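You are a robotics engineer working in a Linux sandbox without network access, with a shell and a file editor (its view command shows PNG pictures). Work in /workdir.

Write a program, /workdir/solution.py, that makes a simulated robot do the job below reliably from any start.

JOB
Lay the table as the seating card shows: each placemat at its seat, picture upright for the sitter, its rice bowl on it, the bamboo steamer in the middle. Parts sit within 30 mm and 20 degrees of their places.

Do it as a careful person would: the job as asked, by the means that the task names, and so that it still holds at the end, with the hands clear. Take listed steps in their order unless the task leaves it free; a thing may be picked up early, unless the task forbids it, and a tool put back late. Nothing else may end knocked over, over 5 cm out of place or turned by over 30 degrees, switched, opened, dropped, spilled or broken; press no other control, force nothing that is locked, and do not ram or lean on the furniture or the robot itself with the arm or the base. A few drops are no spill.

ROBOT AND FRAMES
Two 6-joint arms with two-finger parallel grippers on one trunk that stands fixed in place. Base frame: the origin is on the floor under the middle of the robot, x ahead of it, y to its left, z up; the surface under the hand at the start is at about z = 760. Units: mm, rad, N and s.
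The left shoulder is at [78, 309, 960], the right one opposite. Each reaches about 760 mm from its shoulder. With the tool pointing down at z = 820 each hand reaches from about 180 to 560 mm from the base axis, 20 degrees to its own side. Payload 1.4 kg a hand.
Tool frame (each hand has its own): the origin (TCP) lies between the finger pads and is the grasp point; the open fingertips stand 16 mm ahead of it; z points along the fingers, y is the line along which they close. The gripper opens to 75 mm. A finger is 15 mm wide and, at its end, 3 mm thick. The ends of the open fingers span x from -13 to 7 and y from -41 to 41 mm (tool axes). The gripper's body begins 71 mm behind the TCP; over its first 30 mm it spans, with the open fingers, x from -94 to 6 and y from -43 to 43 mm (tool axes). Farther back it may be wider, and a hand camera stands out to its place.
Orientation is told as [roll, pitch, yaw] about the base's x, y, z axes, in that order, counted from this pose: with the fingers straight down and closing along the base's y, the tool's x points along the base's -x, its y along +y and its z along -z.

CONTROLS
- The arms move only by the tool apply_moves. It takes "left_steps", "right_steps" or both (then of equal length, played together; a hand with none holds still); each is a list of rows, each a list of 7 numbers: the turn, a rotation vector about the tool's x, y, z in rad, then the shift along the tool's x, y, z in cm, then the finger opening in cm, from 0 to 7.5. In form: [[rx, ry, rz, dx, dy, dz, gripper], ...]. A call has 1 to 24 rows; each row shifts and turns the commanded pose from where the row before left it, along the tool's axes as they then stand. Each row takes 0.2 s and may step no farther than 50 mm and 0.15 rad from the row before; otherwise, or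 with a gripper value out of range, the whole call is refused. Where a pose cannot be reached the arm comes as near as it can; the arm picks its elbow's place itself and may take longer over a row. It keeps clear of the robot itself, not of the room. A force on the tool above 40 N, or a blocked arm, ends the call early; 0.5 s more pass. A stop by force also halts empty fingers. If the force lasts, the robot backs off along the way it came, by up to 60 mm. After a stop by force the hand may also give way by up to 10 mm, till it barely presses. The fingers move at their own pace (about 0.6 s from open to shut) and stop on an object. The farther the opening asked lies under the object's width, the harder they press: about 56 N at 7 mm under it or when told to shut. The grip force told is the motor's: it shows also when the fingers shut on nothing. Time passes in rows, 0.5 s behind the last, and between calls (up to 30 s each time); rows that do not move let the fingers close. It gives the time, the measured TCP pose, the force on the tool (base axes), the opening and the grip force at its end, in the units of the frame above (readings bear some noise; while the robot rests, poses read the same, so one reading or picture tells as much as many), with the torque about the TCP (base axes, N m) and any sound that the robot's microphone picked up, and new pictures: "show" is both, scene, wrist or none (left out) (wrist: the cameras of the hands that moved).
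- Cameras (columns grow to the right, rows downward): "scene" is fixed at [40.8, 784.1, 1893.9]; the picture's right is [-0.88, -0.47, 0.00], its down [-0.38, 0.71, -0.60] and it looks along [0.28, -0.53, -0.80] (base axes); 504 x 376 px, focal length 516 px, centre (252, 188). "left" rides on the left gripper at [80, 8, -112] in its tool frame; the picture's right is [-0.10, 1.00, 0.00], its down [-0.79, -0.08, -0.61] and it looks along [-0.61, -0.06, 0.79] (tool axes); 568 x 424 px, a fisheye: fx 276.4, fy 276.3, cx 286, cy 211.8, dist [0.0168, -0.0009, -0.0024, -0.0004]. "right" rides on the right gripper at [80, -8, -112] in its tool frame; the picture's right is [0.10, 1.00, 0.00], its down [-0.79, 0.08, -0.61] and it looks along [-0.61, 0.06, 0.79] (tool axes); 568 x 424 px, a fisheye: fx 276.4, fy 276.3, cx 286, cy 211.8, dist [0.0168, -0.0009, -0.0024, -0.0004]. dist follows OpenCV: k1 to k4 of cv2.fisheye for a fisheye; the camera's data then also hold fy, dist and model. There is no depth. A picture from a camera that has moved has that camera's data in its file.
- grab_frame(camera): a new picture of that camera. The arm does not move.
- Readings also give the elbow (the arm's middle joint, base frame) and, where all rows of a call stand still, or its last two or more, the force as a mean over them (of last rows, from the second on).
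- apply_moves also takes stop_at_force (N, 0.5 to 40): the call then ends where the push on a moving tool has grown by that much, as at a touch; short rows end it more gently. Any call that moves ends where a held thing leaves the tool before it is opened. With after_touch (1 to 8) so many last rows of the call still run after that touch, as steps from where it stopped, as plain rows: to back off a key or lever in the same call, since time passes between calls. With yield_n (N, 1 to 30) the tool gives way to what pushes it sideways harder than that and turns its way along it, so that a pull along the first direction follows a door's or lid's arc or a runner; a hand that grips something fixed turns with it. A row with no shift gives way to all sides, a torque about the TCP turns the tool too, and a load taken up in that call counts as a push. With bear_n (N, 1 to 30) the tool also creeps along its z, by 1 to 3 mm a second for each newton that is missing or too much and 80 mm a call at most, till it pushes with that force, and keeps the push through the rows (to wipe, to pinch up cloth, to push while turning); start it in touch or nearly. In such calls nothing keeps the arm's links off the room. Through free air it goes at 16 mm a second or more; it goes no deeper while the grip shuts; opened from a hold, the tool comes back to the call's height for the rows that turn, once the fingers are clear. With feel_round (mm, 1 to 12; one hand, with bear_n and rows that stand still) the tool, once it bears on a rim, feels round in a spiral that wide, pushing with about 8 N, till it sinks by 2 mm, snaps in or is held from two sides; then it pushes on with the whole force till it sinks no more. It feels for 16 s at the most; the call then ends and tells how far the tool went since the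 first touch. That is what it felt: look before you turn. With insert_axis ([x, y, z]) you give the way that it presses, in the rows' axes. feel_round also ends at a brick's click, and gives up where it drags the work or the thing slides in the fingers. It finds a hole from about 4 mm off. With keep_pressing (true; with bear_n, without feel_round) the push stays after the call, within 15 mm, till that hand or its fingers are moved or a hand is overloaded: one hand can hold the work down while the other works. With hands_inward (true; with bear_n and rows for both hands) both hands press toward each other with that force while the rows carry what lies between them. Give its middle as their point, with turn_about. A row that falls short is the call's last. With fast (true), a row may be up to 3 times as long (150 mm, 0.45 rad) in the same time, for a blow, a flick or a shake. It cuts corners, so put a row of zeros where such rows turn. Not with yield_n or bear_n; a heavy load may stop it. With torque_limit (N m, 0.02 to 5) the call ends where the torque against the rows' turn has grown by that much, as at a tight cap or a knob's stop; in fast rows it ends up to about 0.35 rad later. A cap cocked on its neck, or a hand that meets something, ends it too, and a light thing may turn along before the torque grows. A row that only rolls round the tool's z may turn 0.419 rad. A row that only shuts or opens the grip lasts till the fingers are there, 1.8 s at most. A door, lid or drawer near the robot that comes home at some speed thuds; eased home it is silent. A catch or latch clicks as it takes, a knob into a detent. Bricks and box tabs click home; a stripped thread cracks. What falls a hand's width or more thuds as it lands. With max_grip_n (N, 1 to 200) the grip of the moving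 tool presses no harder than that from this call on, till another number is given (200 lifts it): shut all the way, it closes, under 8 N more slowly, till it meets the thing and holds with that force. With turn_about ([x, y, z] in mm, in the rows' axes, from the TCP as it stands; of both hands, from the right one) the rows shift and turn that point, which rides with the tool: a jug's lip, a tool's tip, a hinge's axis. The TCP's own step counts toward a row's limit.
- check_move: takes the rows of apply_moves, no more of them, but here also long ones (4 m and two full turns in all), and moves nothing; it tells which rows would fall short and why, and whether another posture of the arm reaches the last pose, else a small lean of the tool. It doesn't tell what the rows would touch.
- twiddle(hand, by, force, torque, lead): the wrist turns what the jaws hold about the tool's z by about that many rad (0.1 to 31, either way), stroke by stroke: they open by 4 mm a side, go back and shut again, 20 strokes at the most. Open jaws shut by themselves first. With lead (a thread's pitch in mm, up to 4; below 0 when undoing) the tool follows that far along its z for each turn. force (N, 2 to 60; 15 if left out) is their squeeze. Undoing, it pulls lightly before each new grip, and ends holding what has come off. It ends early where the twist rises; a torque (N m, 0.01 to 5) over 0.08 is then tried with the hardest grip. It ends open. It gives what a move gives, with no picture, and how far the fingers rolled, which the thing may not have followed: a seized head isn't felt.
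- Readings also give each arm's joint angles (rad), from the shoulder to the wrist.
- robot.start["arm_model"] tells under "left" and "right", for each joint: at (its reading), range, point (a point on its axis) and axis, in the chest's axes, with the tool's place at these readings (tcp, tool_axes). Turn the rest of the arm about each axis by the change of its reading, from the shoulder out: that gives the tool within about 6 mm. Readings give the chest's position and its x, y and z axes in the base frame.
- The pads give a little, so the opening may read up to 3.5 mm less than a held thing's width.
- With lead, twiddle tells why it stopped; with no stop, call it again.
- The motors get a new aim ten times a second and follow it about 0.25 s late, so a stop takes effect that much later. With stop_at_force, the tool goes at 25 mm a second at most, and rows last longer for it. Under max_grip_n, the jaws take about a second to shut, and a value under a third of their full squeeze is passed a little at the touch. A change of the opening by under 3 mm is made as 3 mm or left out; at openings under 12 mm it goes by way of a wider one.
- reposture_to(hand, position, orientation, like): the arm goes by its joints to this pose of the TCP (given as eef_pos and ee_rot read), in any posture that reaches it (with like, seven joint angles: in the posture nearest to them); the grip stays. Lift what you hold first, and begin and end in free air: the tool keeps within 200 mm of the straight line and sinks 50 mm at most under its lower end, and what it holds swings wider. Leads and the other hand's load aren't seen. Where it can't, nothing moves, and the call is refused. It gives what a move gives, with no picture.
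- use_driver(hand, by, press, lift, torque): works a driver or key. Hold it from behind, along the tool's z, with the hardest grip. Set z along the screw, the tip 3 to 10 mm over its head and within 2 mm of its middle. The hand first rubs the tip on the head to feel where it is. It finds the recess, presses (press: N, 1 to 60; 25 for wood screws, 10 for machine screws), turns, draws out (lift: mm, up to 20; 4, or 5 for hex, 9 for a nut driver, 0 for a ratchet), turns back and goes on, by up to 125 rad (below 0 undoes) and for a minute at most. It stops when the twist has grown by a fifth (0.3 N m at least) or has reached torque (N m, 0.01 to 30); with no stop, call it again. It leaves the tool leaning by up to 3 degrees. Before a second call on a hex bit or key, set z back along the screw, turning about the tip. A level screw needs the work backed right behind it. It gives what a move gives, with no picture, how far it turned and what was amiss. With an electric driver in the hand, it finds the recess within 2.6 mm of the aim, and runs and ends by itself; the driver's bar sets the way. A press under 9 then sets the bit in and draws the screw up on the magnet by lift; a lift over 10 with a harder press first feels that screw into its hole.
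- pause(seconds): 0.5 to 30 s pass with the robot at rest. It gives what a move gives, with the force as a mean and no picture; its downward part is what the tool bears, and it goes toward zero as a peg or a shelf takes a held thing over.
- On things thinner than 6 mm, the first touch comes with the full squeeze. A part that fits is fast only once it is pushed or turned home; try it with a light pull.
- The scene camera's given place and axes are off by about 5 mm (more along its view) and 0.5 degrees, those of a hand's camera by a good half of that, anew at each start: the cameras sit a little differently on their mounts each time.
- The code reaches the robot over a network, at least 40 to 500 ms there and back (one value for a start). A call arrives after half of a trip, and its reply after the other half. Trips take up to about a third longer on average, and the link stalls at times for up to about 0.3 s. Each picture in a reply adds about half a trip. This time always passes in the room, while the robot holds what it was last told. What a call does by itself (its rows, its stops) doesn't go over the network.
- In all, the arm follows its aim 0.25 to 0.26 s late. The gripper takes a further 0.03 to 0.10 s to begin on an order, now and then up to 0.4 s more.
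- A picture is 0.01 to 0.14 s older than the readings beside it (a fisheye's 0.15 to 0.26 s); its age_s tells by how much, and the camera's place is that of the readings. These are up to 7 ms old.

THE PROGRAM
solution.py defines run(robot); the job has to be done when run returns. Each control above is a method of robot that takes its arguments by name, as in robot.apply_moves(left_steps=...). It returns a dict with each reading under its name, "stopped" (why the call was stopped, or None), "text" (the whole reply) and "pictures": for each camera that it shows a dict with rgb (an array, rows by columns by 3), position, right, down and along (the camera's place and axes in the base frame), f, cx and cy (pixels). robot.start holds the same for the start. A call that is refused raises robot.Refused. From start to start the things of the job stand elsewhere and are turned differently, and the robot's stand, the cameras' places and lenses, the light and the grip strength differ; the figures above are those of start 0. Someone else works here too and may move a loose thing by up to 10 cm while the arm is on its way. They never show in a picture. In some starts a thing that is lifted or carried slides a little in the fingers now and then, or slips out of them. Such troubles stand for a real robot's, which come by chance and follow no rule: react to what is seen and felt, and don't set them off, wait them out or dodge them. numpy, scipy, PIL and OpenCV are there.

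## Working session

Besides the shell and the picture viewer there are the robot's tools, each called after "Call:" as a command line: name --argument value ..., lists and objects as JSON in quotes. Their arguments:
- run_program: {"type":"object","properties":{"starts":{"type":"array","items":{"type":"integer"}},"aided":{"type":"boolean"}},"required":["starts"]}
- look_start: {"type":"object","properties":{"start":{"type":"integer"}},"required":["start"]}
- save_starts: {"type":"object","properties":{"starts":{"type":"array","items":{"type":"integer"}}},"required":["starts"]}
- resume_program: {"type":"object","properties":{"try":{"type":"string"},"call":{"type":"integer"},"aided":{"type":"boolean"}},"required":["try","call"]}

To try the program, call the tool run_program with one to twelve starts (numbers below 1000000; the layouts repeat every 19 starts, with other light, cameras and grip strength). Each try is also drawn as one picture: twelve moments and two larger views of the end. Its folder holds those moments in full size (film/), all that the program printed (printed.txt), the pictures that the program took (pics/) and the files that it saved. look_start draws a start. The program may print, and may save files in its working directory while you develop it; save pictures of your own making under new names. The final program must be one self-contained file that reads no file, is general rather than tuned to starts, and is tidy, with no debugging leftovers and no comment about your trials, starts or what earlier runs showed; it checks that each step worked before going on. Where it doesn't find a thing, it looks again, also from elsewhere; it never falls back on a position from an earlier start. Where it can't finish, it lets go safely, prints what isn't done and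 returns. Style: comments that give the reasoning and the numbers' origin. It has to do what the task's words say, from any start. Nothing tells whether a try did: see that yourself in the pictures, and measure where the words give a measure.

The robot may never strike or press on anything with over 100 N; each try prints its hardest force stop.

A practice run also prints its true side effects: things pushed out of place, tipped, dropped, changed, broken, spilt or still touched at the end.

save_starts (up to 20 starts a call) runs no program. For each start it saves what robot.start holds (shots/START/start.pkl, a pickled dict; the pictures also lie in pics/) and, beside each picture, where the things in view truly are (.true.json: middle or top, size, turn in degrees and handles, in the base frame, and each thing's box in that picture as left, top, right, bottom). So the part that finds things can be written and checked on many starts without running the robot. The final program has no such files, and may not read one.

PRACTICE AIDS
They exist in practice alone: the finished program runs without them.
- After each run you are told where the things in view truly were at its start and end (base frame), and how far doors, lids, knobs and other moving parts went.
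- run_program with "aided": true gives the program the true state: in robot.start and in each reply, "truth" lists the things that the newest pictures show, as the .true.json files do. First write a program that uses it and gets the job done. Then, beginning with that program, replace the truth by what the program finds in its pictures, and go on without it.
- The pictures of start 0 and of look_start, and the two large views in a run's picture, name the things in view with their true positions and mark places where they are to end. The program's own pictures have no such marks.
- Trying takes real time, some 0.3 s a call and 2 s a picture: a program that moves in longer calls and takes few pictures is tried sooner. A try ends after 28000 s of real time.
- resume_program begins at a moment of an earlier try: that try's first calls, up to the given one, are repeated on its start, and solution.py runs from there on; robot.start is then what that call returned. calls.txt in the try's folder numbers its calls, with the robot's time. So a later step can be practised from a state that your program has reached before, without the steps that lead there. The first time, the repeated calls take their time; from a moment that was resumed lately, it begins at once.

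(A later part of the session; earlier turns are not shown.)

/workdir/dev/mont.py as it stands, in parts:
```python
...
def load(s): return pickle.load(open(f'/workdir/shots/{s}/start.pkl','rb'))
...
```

View /workdir/dev/a.png

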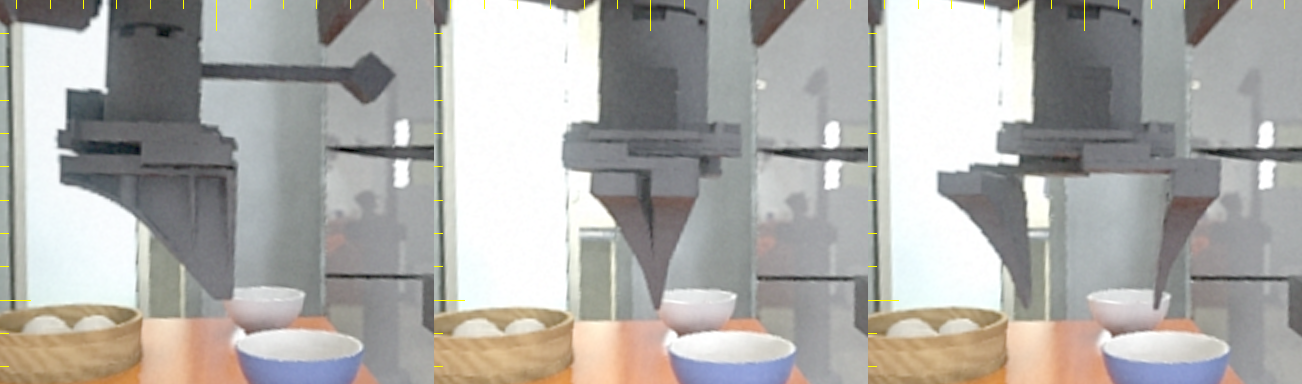

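```bash
cd /workdir; ls; ls dev runs
```

```text
dev
pics
runs
shots
solution.py
start0
dev:
a.png
cam.py
e1.py
kin.py
m0.png
m1.png
mont.py
t1.py
t2.py
t3.py
t4.py
tr.py
xlib.py

runs:
002_start1
003_start0
004_start0
005_start0
006_start0
007_start0
008_start0
009_start0
010_start0
011_start0
012_start0
013_start0
014_start0
015_start0
016_start0
```

```bash
cd /workdir/dev; cat xlib.py kin.py cam.py mont.py tr.py
```

```text
import numpy as np
from scipy.spatial.transform import Rotation as Rot
R0=np.diag([-1.,1,-1])
def rmat(rpy): return Rot.from_euler('xyz',rpy).as_matrix()@R0
def ori(yaw,tilt=0,roll=0): return Rot.from_euler('z',yaw).as_matrix()@Rot.from_euler('y',-tilt).as_matrix()@R0@Rot.from_euler('z',roll).as_matrix()
def rows_to(p0,Ra,p1,Rb,g,step=45,turn=0.14):
    rv=Rot.from_matrix(Ra.T@Rb).as_rotvec()
    n=int(max(1,np.ceil(np.linalg.norm(p1-p0)/step),np.ceil(np.linalg.norm(rv)/turn)))
    out=[];R=Ra
    for i in range(n):
        out.append([*(rv/n),*(R.T@(p1-p0)/n/10),g]); R=R@Rot.from_rotvec(rv/n).as_matrix()
    return out
class X:
    def __init__(s,robot): s.r=robot; s.K='brown'; s.st=robot.start; s.g={'left':7.5,'right':7.5}; s.c={h:s.pose(h) for h in s.g}
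    def pose(s,h): return np.array(s.st[h+'_eef_pos']),rmat(s.st[h+'_ee_rot'])
    def call(s,h,rows,tag='',show='none',**k):
        p,R=s.c[h]
        for r in rows: p=p+R@np.array(r[3:6])*10; R=R@Rot.from_rotvec(r[:3]).as_matrix()
        s.c[h]=(p,R)
        while len(rows)>24:
            s.st=s.r.apply_moves(**{h+'_steps':rows[:24]},show='none',**k); rows=rows[24:]
        s.st=st=s.r.apply_moves(**{h+'_steps':rows},show=show,**k)
        extra=[l[:60] for l in st['text'].split('\n') if 'reach' in l or 'stopped' in l or 'sound' in l]
        T=[t for t in st.get('truth',[]) if s.K in t['name']] if show!='none' else []
        if tag: print(tag,'|',*np.round(st[h+'_eef_pos']).astype(int),'|',*np.round(np.degrees(st[h+'_ee_rot'])).astype(int),'| Fz',st[h+'_wrist_force'][2],'w',round(st[h+'_width']),*extra,*[f"=> {t['centre']} y{t['yaw']:.0f} t{t['tilt']}" for t in T[:1]])
        return st
    def go(s,h,p,R,tag='',step=45,turn=0.14,still=0,**k):
        p0,Ra=s.c[h]
        return s.call(h,rows_to(p0,Ra,np.array(p,float),R,s.g[h],step,turn)+[[0]*6+[s.g[h]]]*still,tag and tag+str(np.round(p).astype(int)),**k)
    def by(s,h,d,yaw=0,tag='',**k):
        p0,Ra=s.c[h]
        return s.go(h,p0+d,Rot.from_euler('z',yaw).as_matrix()@Ra,tag,**k)
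    def sync(s,h): s.c[h]=s.pose(h)
    def grip(s,h,g,**k):
        s.g[h]=g; return s.call(h,[[0]*6+[g]],'grip',**k)
    def truth(s,key='placemat'):
        T=s.st.get('truth',[])
        if isinstance(T,dict): T=T.get('things',T)
        print('   ',' | '.join(f"{t['name'][:6]} {t['centre']} y{t['yaw']:.0f} t{t['tilt']}" for t in sorted(T,key=lambda t:t['name']) if key in t['name']))
    def both(s,paths,tag='',show='none',**k):
        R={}
        for h,pts in paths.items():
            p,Ra=s.c[h]; R[h+'_steps']=[]
            for q in pts: R[h+'_steps'].append([0,0,0,*(Ra.T@(np.array(q)-p)/10),s.g[h]]); p=np.array(q,float)
            s.c[h]=(p,Ra)
        s.st=st=s.r.apply_moves(**R,show=show,**k)
        T=[t for t in st.get('truth',[]) if s.K in t['name']] if show!='none' else []
        print(tag,*[f"| {np.round(s.c[h][0])} {np.round(st[h+'_eef_pos'])} Fz {st[h+'_wrist_force'][2]}" for h in paths],st['stopped'],[l[:90] for l in st['text'].split('\n') if 'reach' in l],*[f"=> {t['centre']} y{t['yaw']:.0f} t{t['tilt']}" for t in T[:1]])
import numpy as np
def joints(side,p,R):
    """side=+1 left,-1 right"""
    x,y,z=R.T
    W=p-166.4*z-44.2*x-np.array([60,300*side,960.])
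    az=np.arctan2(W[1],W[0]); e=np.array([np.cos(az),np.sin(az),0]); n=np.array([-e[1],e[0],0])
    phi=np.arctan2(z@e,z[2])%(2*np.pi)
    u=np.sin(phi)*e+np.array([0,0,np.cos(phi)])
    sway=np.arcsin(np.clip(z@n,-1,1))
    a=np.cross(n,u)   # tool x at zero roll
    roll=np.arctan2(np.cross(a,x)@z,a@x)
    J=W-73.9*u; r=J@e-20; d=np.hypot(r,J[2])
    c=(d*d-264**2-252.3**2)/(2*264*252.3); bend=np.arccos(np.clip(c,-1,1))
    q2=np.arctan2(r,J[2])-np.arctan2(252.3*np.sin(bend),264+252.3*np.cos(bend))
    q4=bend+0.24
    return np.array([-side*az,q2,0,q4,phi-q2-q4,np.pi/2+side*sway,-side*roll]),d
import numpy as np, cv2, json, pickle
def loadpic(path):
    p=json.load(open(path.replace('.png','.json')))
    p={k:(np.array(v) if isinstance(v,list) else v) for k,v in p.items()}
    p['rgb']=cv2.imread(path)[:,:,::-1].copy(); return p
def project(p,X):
    R=np.array([p['right'],p['down'],p['along']]); q=(np.asarray(X,float)-p['position'])@R.T
    if p.get('model')=='fisheye':
        r=np.hypot(q[...,0],q[...,1])+1e-9; t=np.arctan2(r,q[...,2]); k=p['dist']
        td=t*(1+k[0]*t**2+k[1]*t**4+k[2]*t**6+k[3]*t**8)
        return np.stack([p['cx']+p['f']*td*q[...,0]/r,p['cy']+p['fy']*td*q[...,1]/r],-1)
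    return np.stack([p['cx']+p['f']*q[...,0]/q[...,2],p['cy']+p['f']*q[...,1]/q[...,2]],-1)
def rays(p,uv):
    uv=np.asarray(uv,float); R=np.array([p['right'],p['down'],p['along']])
    x=(uv[...,0]-p['cx'])/p['f']; y=(uv[...,1]-p['cy'])/p.get('fy',p['f'])
    if p.get('model')=='fisheye':
        td=np.hypot(x,y)+1e-9; t=td.copy(); k=p['dist']
        for _ in range(8): t=td/(1+k[0]*t**2+k[1]*t**4+k[2]*t**6+k[3]*t**8)
        q=np.stack([np.sin(t)*x/td,np.sin(t)*y/td,np.cos(t)],-1)
    else:
        q=np.stack([x,y,np.ones_like(x)],-1); q/=np.linalg.norm(q,axis=-1,keepdims=True)
    return q@R
def onz(p,uv,z):
    d=rays(p,uv); return p['position']+d*((z-p['position'][2])/d[...,2])[...,None]
def top(p,z=760,x=(100,1050),y=(-850,850),s=2.0):
    xs=np.arange(x[1],x[0],-s); ys=np.arange(y[1],y[0],-s)
    X,Y=np.meshgrid(xs,ys,indexing='ij')
    uv=project(p,np.stack([X,Y,np.full_like(X,z)],-1)).astype(np.float32)
    return cv2.remap(p['rgb'],uv[...,0],uv[...,1],cv2.INTER_LINEAR)
import pickle, numpy as np, cv2
def load(s): return pickle.load(open(f'/workdir/shots/{s}/start.pkl','rb'))
if __name__=='__main__':
    for k,(a,b) in enumerate([(0,9),(9,19)]):
        ims=[]
        for s in range(a,b):
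            im=load(s)['pictures']['scene']['rgb'][:,:,::-1].copy()
            cv2.putText(im,str(s),(5,25),0,0.9,(0,255,255),2); ims.append(im)
        while len(ims)%3: ims.append(ims[0]*0)
        cv2.imwrite(f'/workdir/dev/m{k}.png',np.vstack([np.hstack(ims[i:i+3]) for i in range(0,len(ims),3)]))
    for s in range(19):
        d=load(s); p=d['pictures']['scene']; print(s,p['position'],p['along'],p['f'],d['left_eef_pos'],d['right_eef_pos'],d['chest position'])
import json,glob
def truth(s):
    T={}
    for f in glob.glob(f'/workdir/shots/{s}/pics/*.true.json'):
        for t in json.load(open(f))['things']:
            T[(t['name'],tuple(t['centre']))]=t
    return [T[k] for k in sorted(T)]
if __name__=='__main__':
  for s in range(19):
    print(s,' | '.join(f"{t['name'].replace(' placemat','').replace('rice bowl','B').replace('bamboo ','')} {t['centre'][0]:.0f},{t['centre'][1]:.0f},{t['centre'][2]:.0f} y{t['yaw']:.0f}" for t in truth(s)))
  print({(t['name'],tuple(t['size'])) for s in range(19) for t in truth(s)})
  print({k for s in range(19) for t in truth(s) for k in t})
```

View /workdir/start0/pics/000_scene.png

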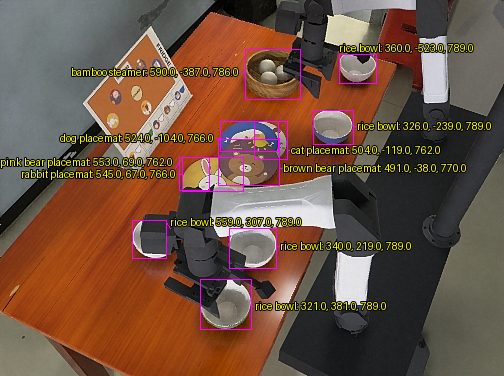

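View /workdir/runs/003_start0/pics/004_right.png

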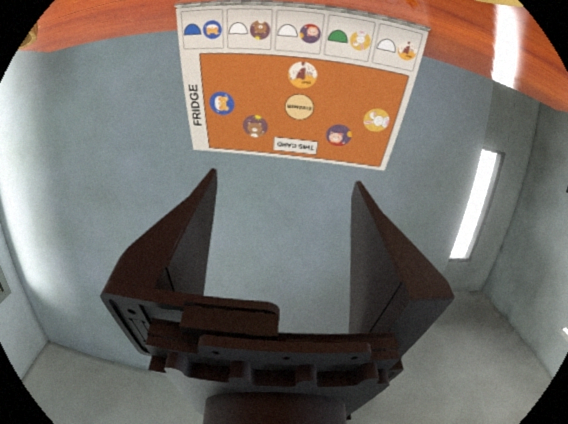

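```bash
cd /workdir/dev; python tr.py; ls ../runs/003_start0/pics ../pics
```

```text
0 steamer 590,-387,786 y72 | brown bear 491,-38,770 y-162 | cat 504,-119,762 y-24 | dog 524,-104,766 y51 | pink bear 553,69,762 y91 | rabbit 545,67,766 y-154 | B 321,381,789 y170 | B 326,-239,789 y-92 | B 340,219,789 y6 | B 360,-523,789 y-78 | B 559,307,789 y80
1 steamer 567,-380,786 y-37 | brown bear 489,-28,770 y-166 | cat 496,-110,762 y-28 | dog 517,-97,766 y47 | pink bear 560,74,762 y87 | rabbit 551,73,766 y-158 | B 311,321,789 y84 | B 318,-233,789 y-88 | B 346,-484,789 y-51 | B 355,164,789 y174 | B 515,283,789 y41
2 steamer 589,-389,786 y-50 | brown bear 484,-35,770 y-156 | cat 505,-114,762 y-18 | dog 524,-98,766 y57 | pink bear 536,77,762 y97 | rabbit 527,75,766 y-148 | B 313,-235,789 y-7 | B 320,211,789 y-109 | B 353,378,789 y166 | B 376,-467,789 y-16 | B 546,325,789 y-88
3 steamer 491,-403,786 y-154 | brown bear 460,-83,770 y-161 | cat 474,-163,762 y-23 | dog 494,-149,766 y52 | pink bear 522,25,762 y92 | rabbit 513,23,766 y-153 | B 258,-485,789 y34 | B 258,190,789 y66 | B 263,-238,789 y5 | B 273,350,789 y100 | B 492,275,789 y-89
4 steamer 576,-343,786 y172 | brown bear 493,-33,770 y-165 | cat 502,-114,762 y-27 | dog 523,-101,766 y48 | pink bear 563,70,762 y88 | rabbit 554,69,766 y-157 | B 295,177,789 y64 | B 317,403,789 y-98 | B 321,-243,789 y-91 | B 352,-477,789 y-166 | B 505,273,789 y176
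5 steamer 514,-339,786 y137 | brown bear 434,42,770 y-173 | cat 431,-40,762 y-35 | dog 454,-30,766 y40 | pink bear 518,134,762 y80 | rabbit 509,134,766 y-165 | B 249,238,789 y7 | B 268,-254,789 y-20 | B 300,-442,789 y-109 | B 302,436,789 y-124 | B 479,362,789 y-78 | seating card 707,-14,874 y-93
6 steamer 541,-379,786 y-119 | brown bear 446,26,770 y-177 | cat 438,-56,762 y-39 | dog 461,-47,766 y36 | pink bear 535,112,762 y76 | rabbit 526,113,766 y-169 | B 249,155,789 y-92 | B 266,394,789 y-84 | B 305,-460,789 y-143 | B 322,-248,789 y-88 | B 440,333,789 y-20
7 steamer 504,-311,786 y-153 | brown bear 442,26,770 y-165 | cat 452,-56,762 y-27 | dog 473,-42,766 y48 | pink bear 510,130,762 y88 | rabbit 501,129,766 y-157 | B 280,439,789 y119 | B 289,-417,789 y146 | B 293,231,789 y-100 | B 296,-248,789 y-72 | B 502,368,789 y-65
8 steamer 550,-336,786 y130 | brown bear 460,54,770 y-177 | cat 453,-28,762 y-39 | dog 476,-19,766 y36 | pink bear 549,141,762 y76 | rabbit 540,142,766 y-169 | B 276,197,789 y53 | B 278,382,789 y54 | B 287,-245,789 y115 | B 313,-473,789 y118 | B 494,363,789 y-4
9 steamer 520,-315,786 y179 | brown bear 470,-17,770 y-158 | cat 489,-97,762 y-20 | dog 508,-81,766 y55 | pink bear 526,94,762 y95 | rabbit 517,92,766 y-150 | B 244,468,789 y135 | B 249,236,789 y-160 | B 255,-241,789 y79 | B 334,-442,789 y169 | B 505,392,789 y-101
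10 steamer 512,-362,786 y144 | brown bear 485,-30,770 y-158 | cat 504,-110,762 y-20 | dog 523,-94,766 y55 | pink bear 541,81,762 y95 | rabbit 532,79,766 y-150 | B 264,-513,789 y-104 | B 266,371,789 y-37 | B 267,176,789 y-82 | B 270,-301,789 y121 | B 494,301,789 y-95
11 steamer 503,-383,786 y-151 | brown bear 465,35,770 y174 | cat 445,-45,762 y-48 | dog 469,-40,766 y27 | pink bear 567,106,762 y67 | rabbit 558,109,766 y-178 | B 241,168,789 y-86 | B 251,-249,789 y-123 | B 280,-462,789 y-145 | B 284,408,789 y-71 | B 477,332,789 y-49
12 steamer 512,-414,786 y109 | brown bear 437,-85,770 y-168 | cat 442,-167,762 y-30 | dog 463,-154,766 y45 | pink bear 511,15,762 y85 | rabbit 502,14,766 y-160 | B 261,-271,789 y79 | B 266,167,789 y-26 | B 275,-548,789 y143 | B 309,369,789 y-87 | B 509,232,789 y157
13 steamer 552,-415,786 y-131 | brown bear 487,-92,770 y-157 | cat 507,-172,762 y-19 | dog 526,-156,766 y56 | pink bear 541,20,762 y96 | rabbit 532,17,766 y-149 | B 251,345,789 y129 | B 255,169,789 y-91 | B 317,-281,789 y95 | B 321,-561,789 y82 | B 504,270,789 y-121
14 steamer 485,-401,786 y177 | brown bear 472,-58,770 y-163 | cat 484,-139,762 y-25 | dog 504,-125,766 y50 | pink bear 538,47,762 y90 | rabbit 529,46,766 y-155 | B 254,133,789 y175 | B 255,330,789 y-62 | B 272,-249,789 y-90 | B 299,-541,789 y10 | B 412,243,789 y3
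15 steamer 567,-337,786 y91 | brown bear 487,-35,770 y-168 | cat 492,-117,762 y-30 | dog 513,-104,766 y45 | pink bear 561,65,762 y85 | rabbit 552,64,766 y-160 | B 306,-242,789 y-76 | B 311,320,789 y96 | B 317,156,789 y-7 | B 385,-467,789 y-89 | B 472,262,789 y-93
16 steamer 499,-340,786 y173 | brown bear 416,-33,770 y-156 | cat 438,-112,762 y-18 | dog 456,-96,766 y57 | pink bear 468,80,762 y97 | rabbit 460,77,766 y-148 | B 254,398,789 y140 | B 255,-256,789 y-95 | B 259,187,789 y-176 | B 364,-535,789 y-170 | B 459,338,789 y164
17 steamer 536,-434,786 y-153 | brown bear 499,-67,770 y-149 | cat 531,-143,762 y-11 | dog 547,-124,766 y64 | pink bear 536,51,762 y104 | rabbit 528,48,766 y-141 | B 244,-537,789 y145 | B 248,173,789 y-90 | B 269,324,789 y79 | B 278,-263,789 y-171 | B 418,259,789 y7
18 steamer 518,-301,786 y83 | brown bear 463,100,770 y-179 | cat 453,18,762 y-41 | dog 476,26,766 y34 | pink bear 554,184,762 y74 | rabbit 545,185,766 y-171 | B 257,245,789 y116 | B 280,454,789 y-76 | B 311,-249,789 y-99 | B 318,-408,789 y-164 | B 481,383,789 y-175
{('pink bear placemat', (170.0, 170.0, 4.0)), ('seating card', (340.0, 124.0, 227.0)), ('bamboo steamer', (176.0, 176.0, 52.0)), ('rice bowl', (115.0, 112.0, 58.0)), ('dog placemat', (170.0, 170.0, 4.0)), ('brown bear placemat', (170.0, 170.0, 4.0)), ('rabbit placemat', (170.0, 170.0, 4.0)), ('cat placemat', (170.0, 170.0, 4.0))}
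{'yaw', 'box', 'foot_top_z', 'name', 'tilt', 'size', 'centre'}
../pics:

../runs/003_start0/pics:
000_left.json
000_left.png
000_right.json
000_right.png
000_scene.json
000_scene.png
002_right.json
002_right.png
002_scene.json
002_scene.png
003_right.json
003_right.png
003_scene.json
003_scene.png
004_right.json
004_right.png
004_scene.json
004_scene.png
005_right.json
005_right.png
005_scene.json
005_scene.png
006_right.json
006_right.png
006_scene.json
006_scene.png
```

```bash
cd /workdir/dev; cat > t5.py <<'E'
from mont import load
import numpy as np, cv2
ims=[]
for s in [0,3,5,8,12,17]:
    d=load(s)
    for h in ['left','right']:
        im=d['pictures'][h]['rgb'][::-1,::-1,::-1].copy(); cv2.putText(im,f'{s}{h[0]}',(5,25),0,0.9,(0,255,255),2); ims.append(cv2.resize(im,None,fx=.75,fy=.75,interpolation=cv2.INTER_AREA))
cv2.imwrite('a.png',np.vstack([np.hstack(ims[i:i+4]) for i in range(0,12,4)]))
print({k:(v if k!='rgb' else v.shape) for k,v in d['pictures']['left'].items()})
print(d.keys())
E
python t5.py
```

```text
{'position': array([ 186.3,   68.8, 1125.5]), 'right': array([ 0.1017,  0.9947, -0.0133]), 'down': array([ 0.7872, -0.0723,  0.6125]), 'along': array([ 0.6083, -0.0728, -0.7904]), 'f': 276.4, 'cx': 286.0, 'cy': 211.8, 'fy': 276.3, 'dist': array([ 0.0168, -0.0009, -0.0024, -0.0004]), 'model': 'fisheye', 'age_s': 0.239, 'rgb': (424, 568, 3)}
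dict_keys(['stopped', 'text', 'time', 'left_eef_pos', 'left_ee_rot', 'left_wrist_force', 'left_wrist_torque', 'left_width', 'left_grasp_force', 'left_joint angles', 'left_elbow', 'right_eef_pos', 'right_ee_rot', 'right_wrist_force', 'right_wrist_torque', 'right_width', 'right_grasp_force', 'right_joint angles', 'right_elbow', 'chest position', 'chest axes', 'pictures', 'arm_model'])
```

View /workdir/dev/a.png

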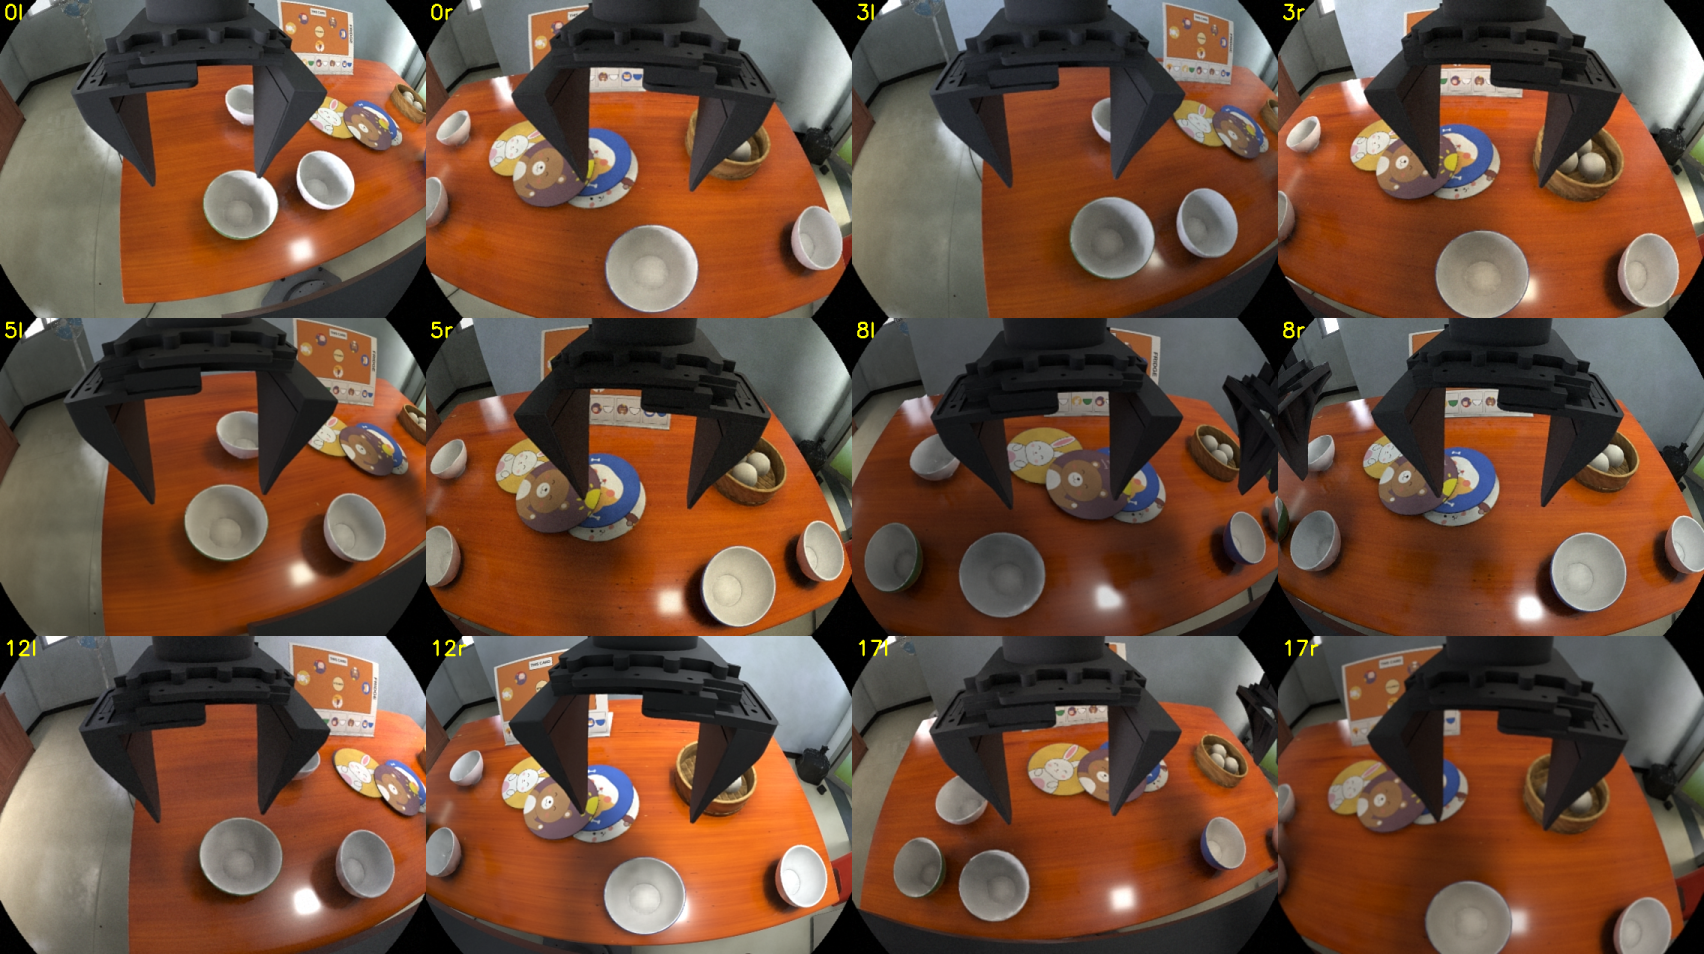

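```bash
cd /workdir/dev; cat > t6.py <<'E'
from mont import load
import numpy as np, cv2
ims=[]
for s in [5,8,12,17]:
    d=load(s)
    for h in ['left','right','scene']:
        im=d['pictures'][h]['rgb']
        if h!='scene': im=im[::-1,::-1]
        f=cv2.GaussianBlur(im.astype(np.float32),(0,0),1)
        sc=(f[...,0]-f[...,1])/(f[...,0]+15)
        v=cv2.applyColorMap(np.clip(sc/0.7*255,0,255).astype(np.uint8),cv2.COLORMAP_TURBO)
        ims.append(cv2.resize(v,(568,424)))
cv2.imwrite('a.png',cv2.resize(np.vstack([np.hstack(ims[i:i+3]) for i in range(0,12,3)]),None,fx=.8,fy=.8,interpolation=cv2.INTER_AREA))
E
python t6.py
```

```text
(no output)
```

View /workdir/dev/a.png

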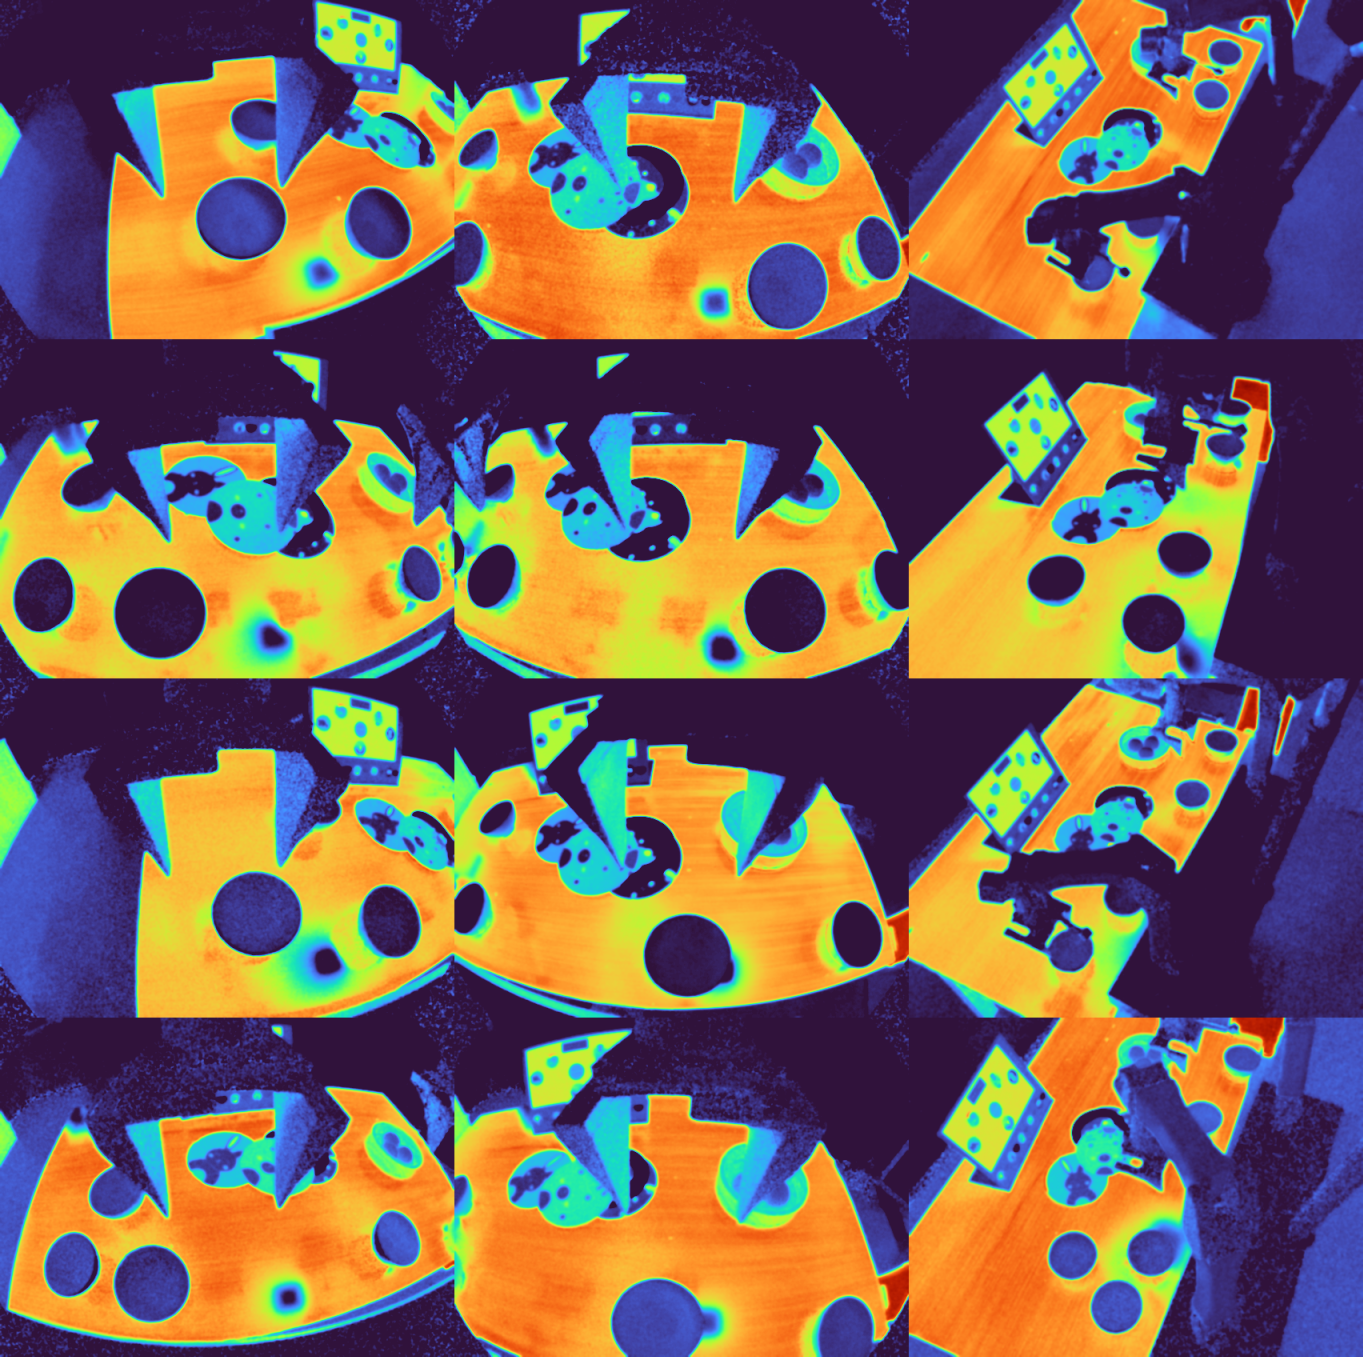

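```bash
cd /workdir/dev; cat > t7.py <<'E'
from mont import load
import numpy as np, cv2
for h in ['left','right']:
    acc=[]
    for s in range(19):
        p=load(s)['pictures'][h]; im=p['rgb'].astype(np.float32)
        acc.append(im.max(2))
        if h=='left': print(s,p['f'],p['cx'],p['cy'],p['dist'])
    a=np.array(acc); 
    v=np.clip(np.sort(a,0)[2]*2,0,255).astype(np.uint8)
    v=cv2.cvtColor(v,cv2.COLOR_GRAY2BGR)
    for x in range(0,568,50): cv2.line(v,(x,0),(x,423),(0,255,0),1); cv2.putText(v,str(x),(x+2,12),0,.4,(0,0,255))
    for y in range(0,424,50): cv2.line(v,(0,y),(567,y),(0,255,0),1); cv2.putText(v,str(y),(2,y+12),0,.4,(0,0,255))
    if h=='left': L=v
cv2.imwrite('a.png',cv2.resize(np.hstack([L,v]),None,fx=1.4,fy=1.4))
E
python t7.py
```

```text
0 276.4 286.0 211.8 [ 0.0168 -0.0009 -0.0024 -0.0004]
1 276.4 286.0 211.8 [ 0.0168 -0.0009 -0.0024 -0.0004]
2 276.4 286.0 211.8 [ 0.0168 -0.0009 -0.0024 -0.0004]
3 276.4 286.0 211.8 [ 0.0168 -0.0009 -0.0024 -0.0004]
4 276.4 286.0 211.8 [ 0.0168 -0.0009 -0.0024 -0.0004]
5 276.4 286.0 211.8 [ 0.0168 -0.0009 -0.0024 -0.0004]
6 276.4 286.0 211.8 [ 0.0168 -0.0009 -0.0024 -0.0004]
7 276.4 286.0 211.8 [ 0.0168 -0.0009 -0.0024 -0.0004]
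8 276.4 286.0 211.8 [ 0.0168 -0.0009 -0.0024 -0.0004]
9 276.4 286.0 211.8 [ 0.0168 -0.0009 -0.0024 -0.0004]
10 276.4 286.0 211.8 [ 0.0168 -0.0009 -0.0024 -0.0004]
11 276.4 286.0 211.8 [ 0.0168 -0.0009 -0.0024 -0.0004]
12 276.4 286.0 211.8 [ 0.0168 -0.0009 -0.0024 -0.0004]
13 276.4 286.0 211.8 [ 0.0168 -0.0009 -0.0024 -0.0004]
14 276.4 286.0 211.8 [ 0.0168 -0.0009 -0.0024 -0.0004]
15 276.4 286.0 211.8 [ 0.0168 -0.0009 -0.0024 -0.0004]
16 276.4 286.0 211.8 [ 0.0168 -0.0009 -0.0024 -0.0004]
17 276.4 286.0 211.8 [ 0.0168 -0.0009 -0.0024 -0.0004]
18 276.4 286.0 211.8 [ 0.0168 -0.0009 -0.0024 -0.0004]
```

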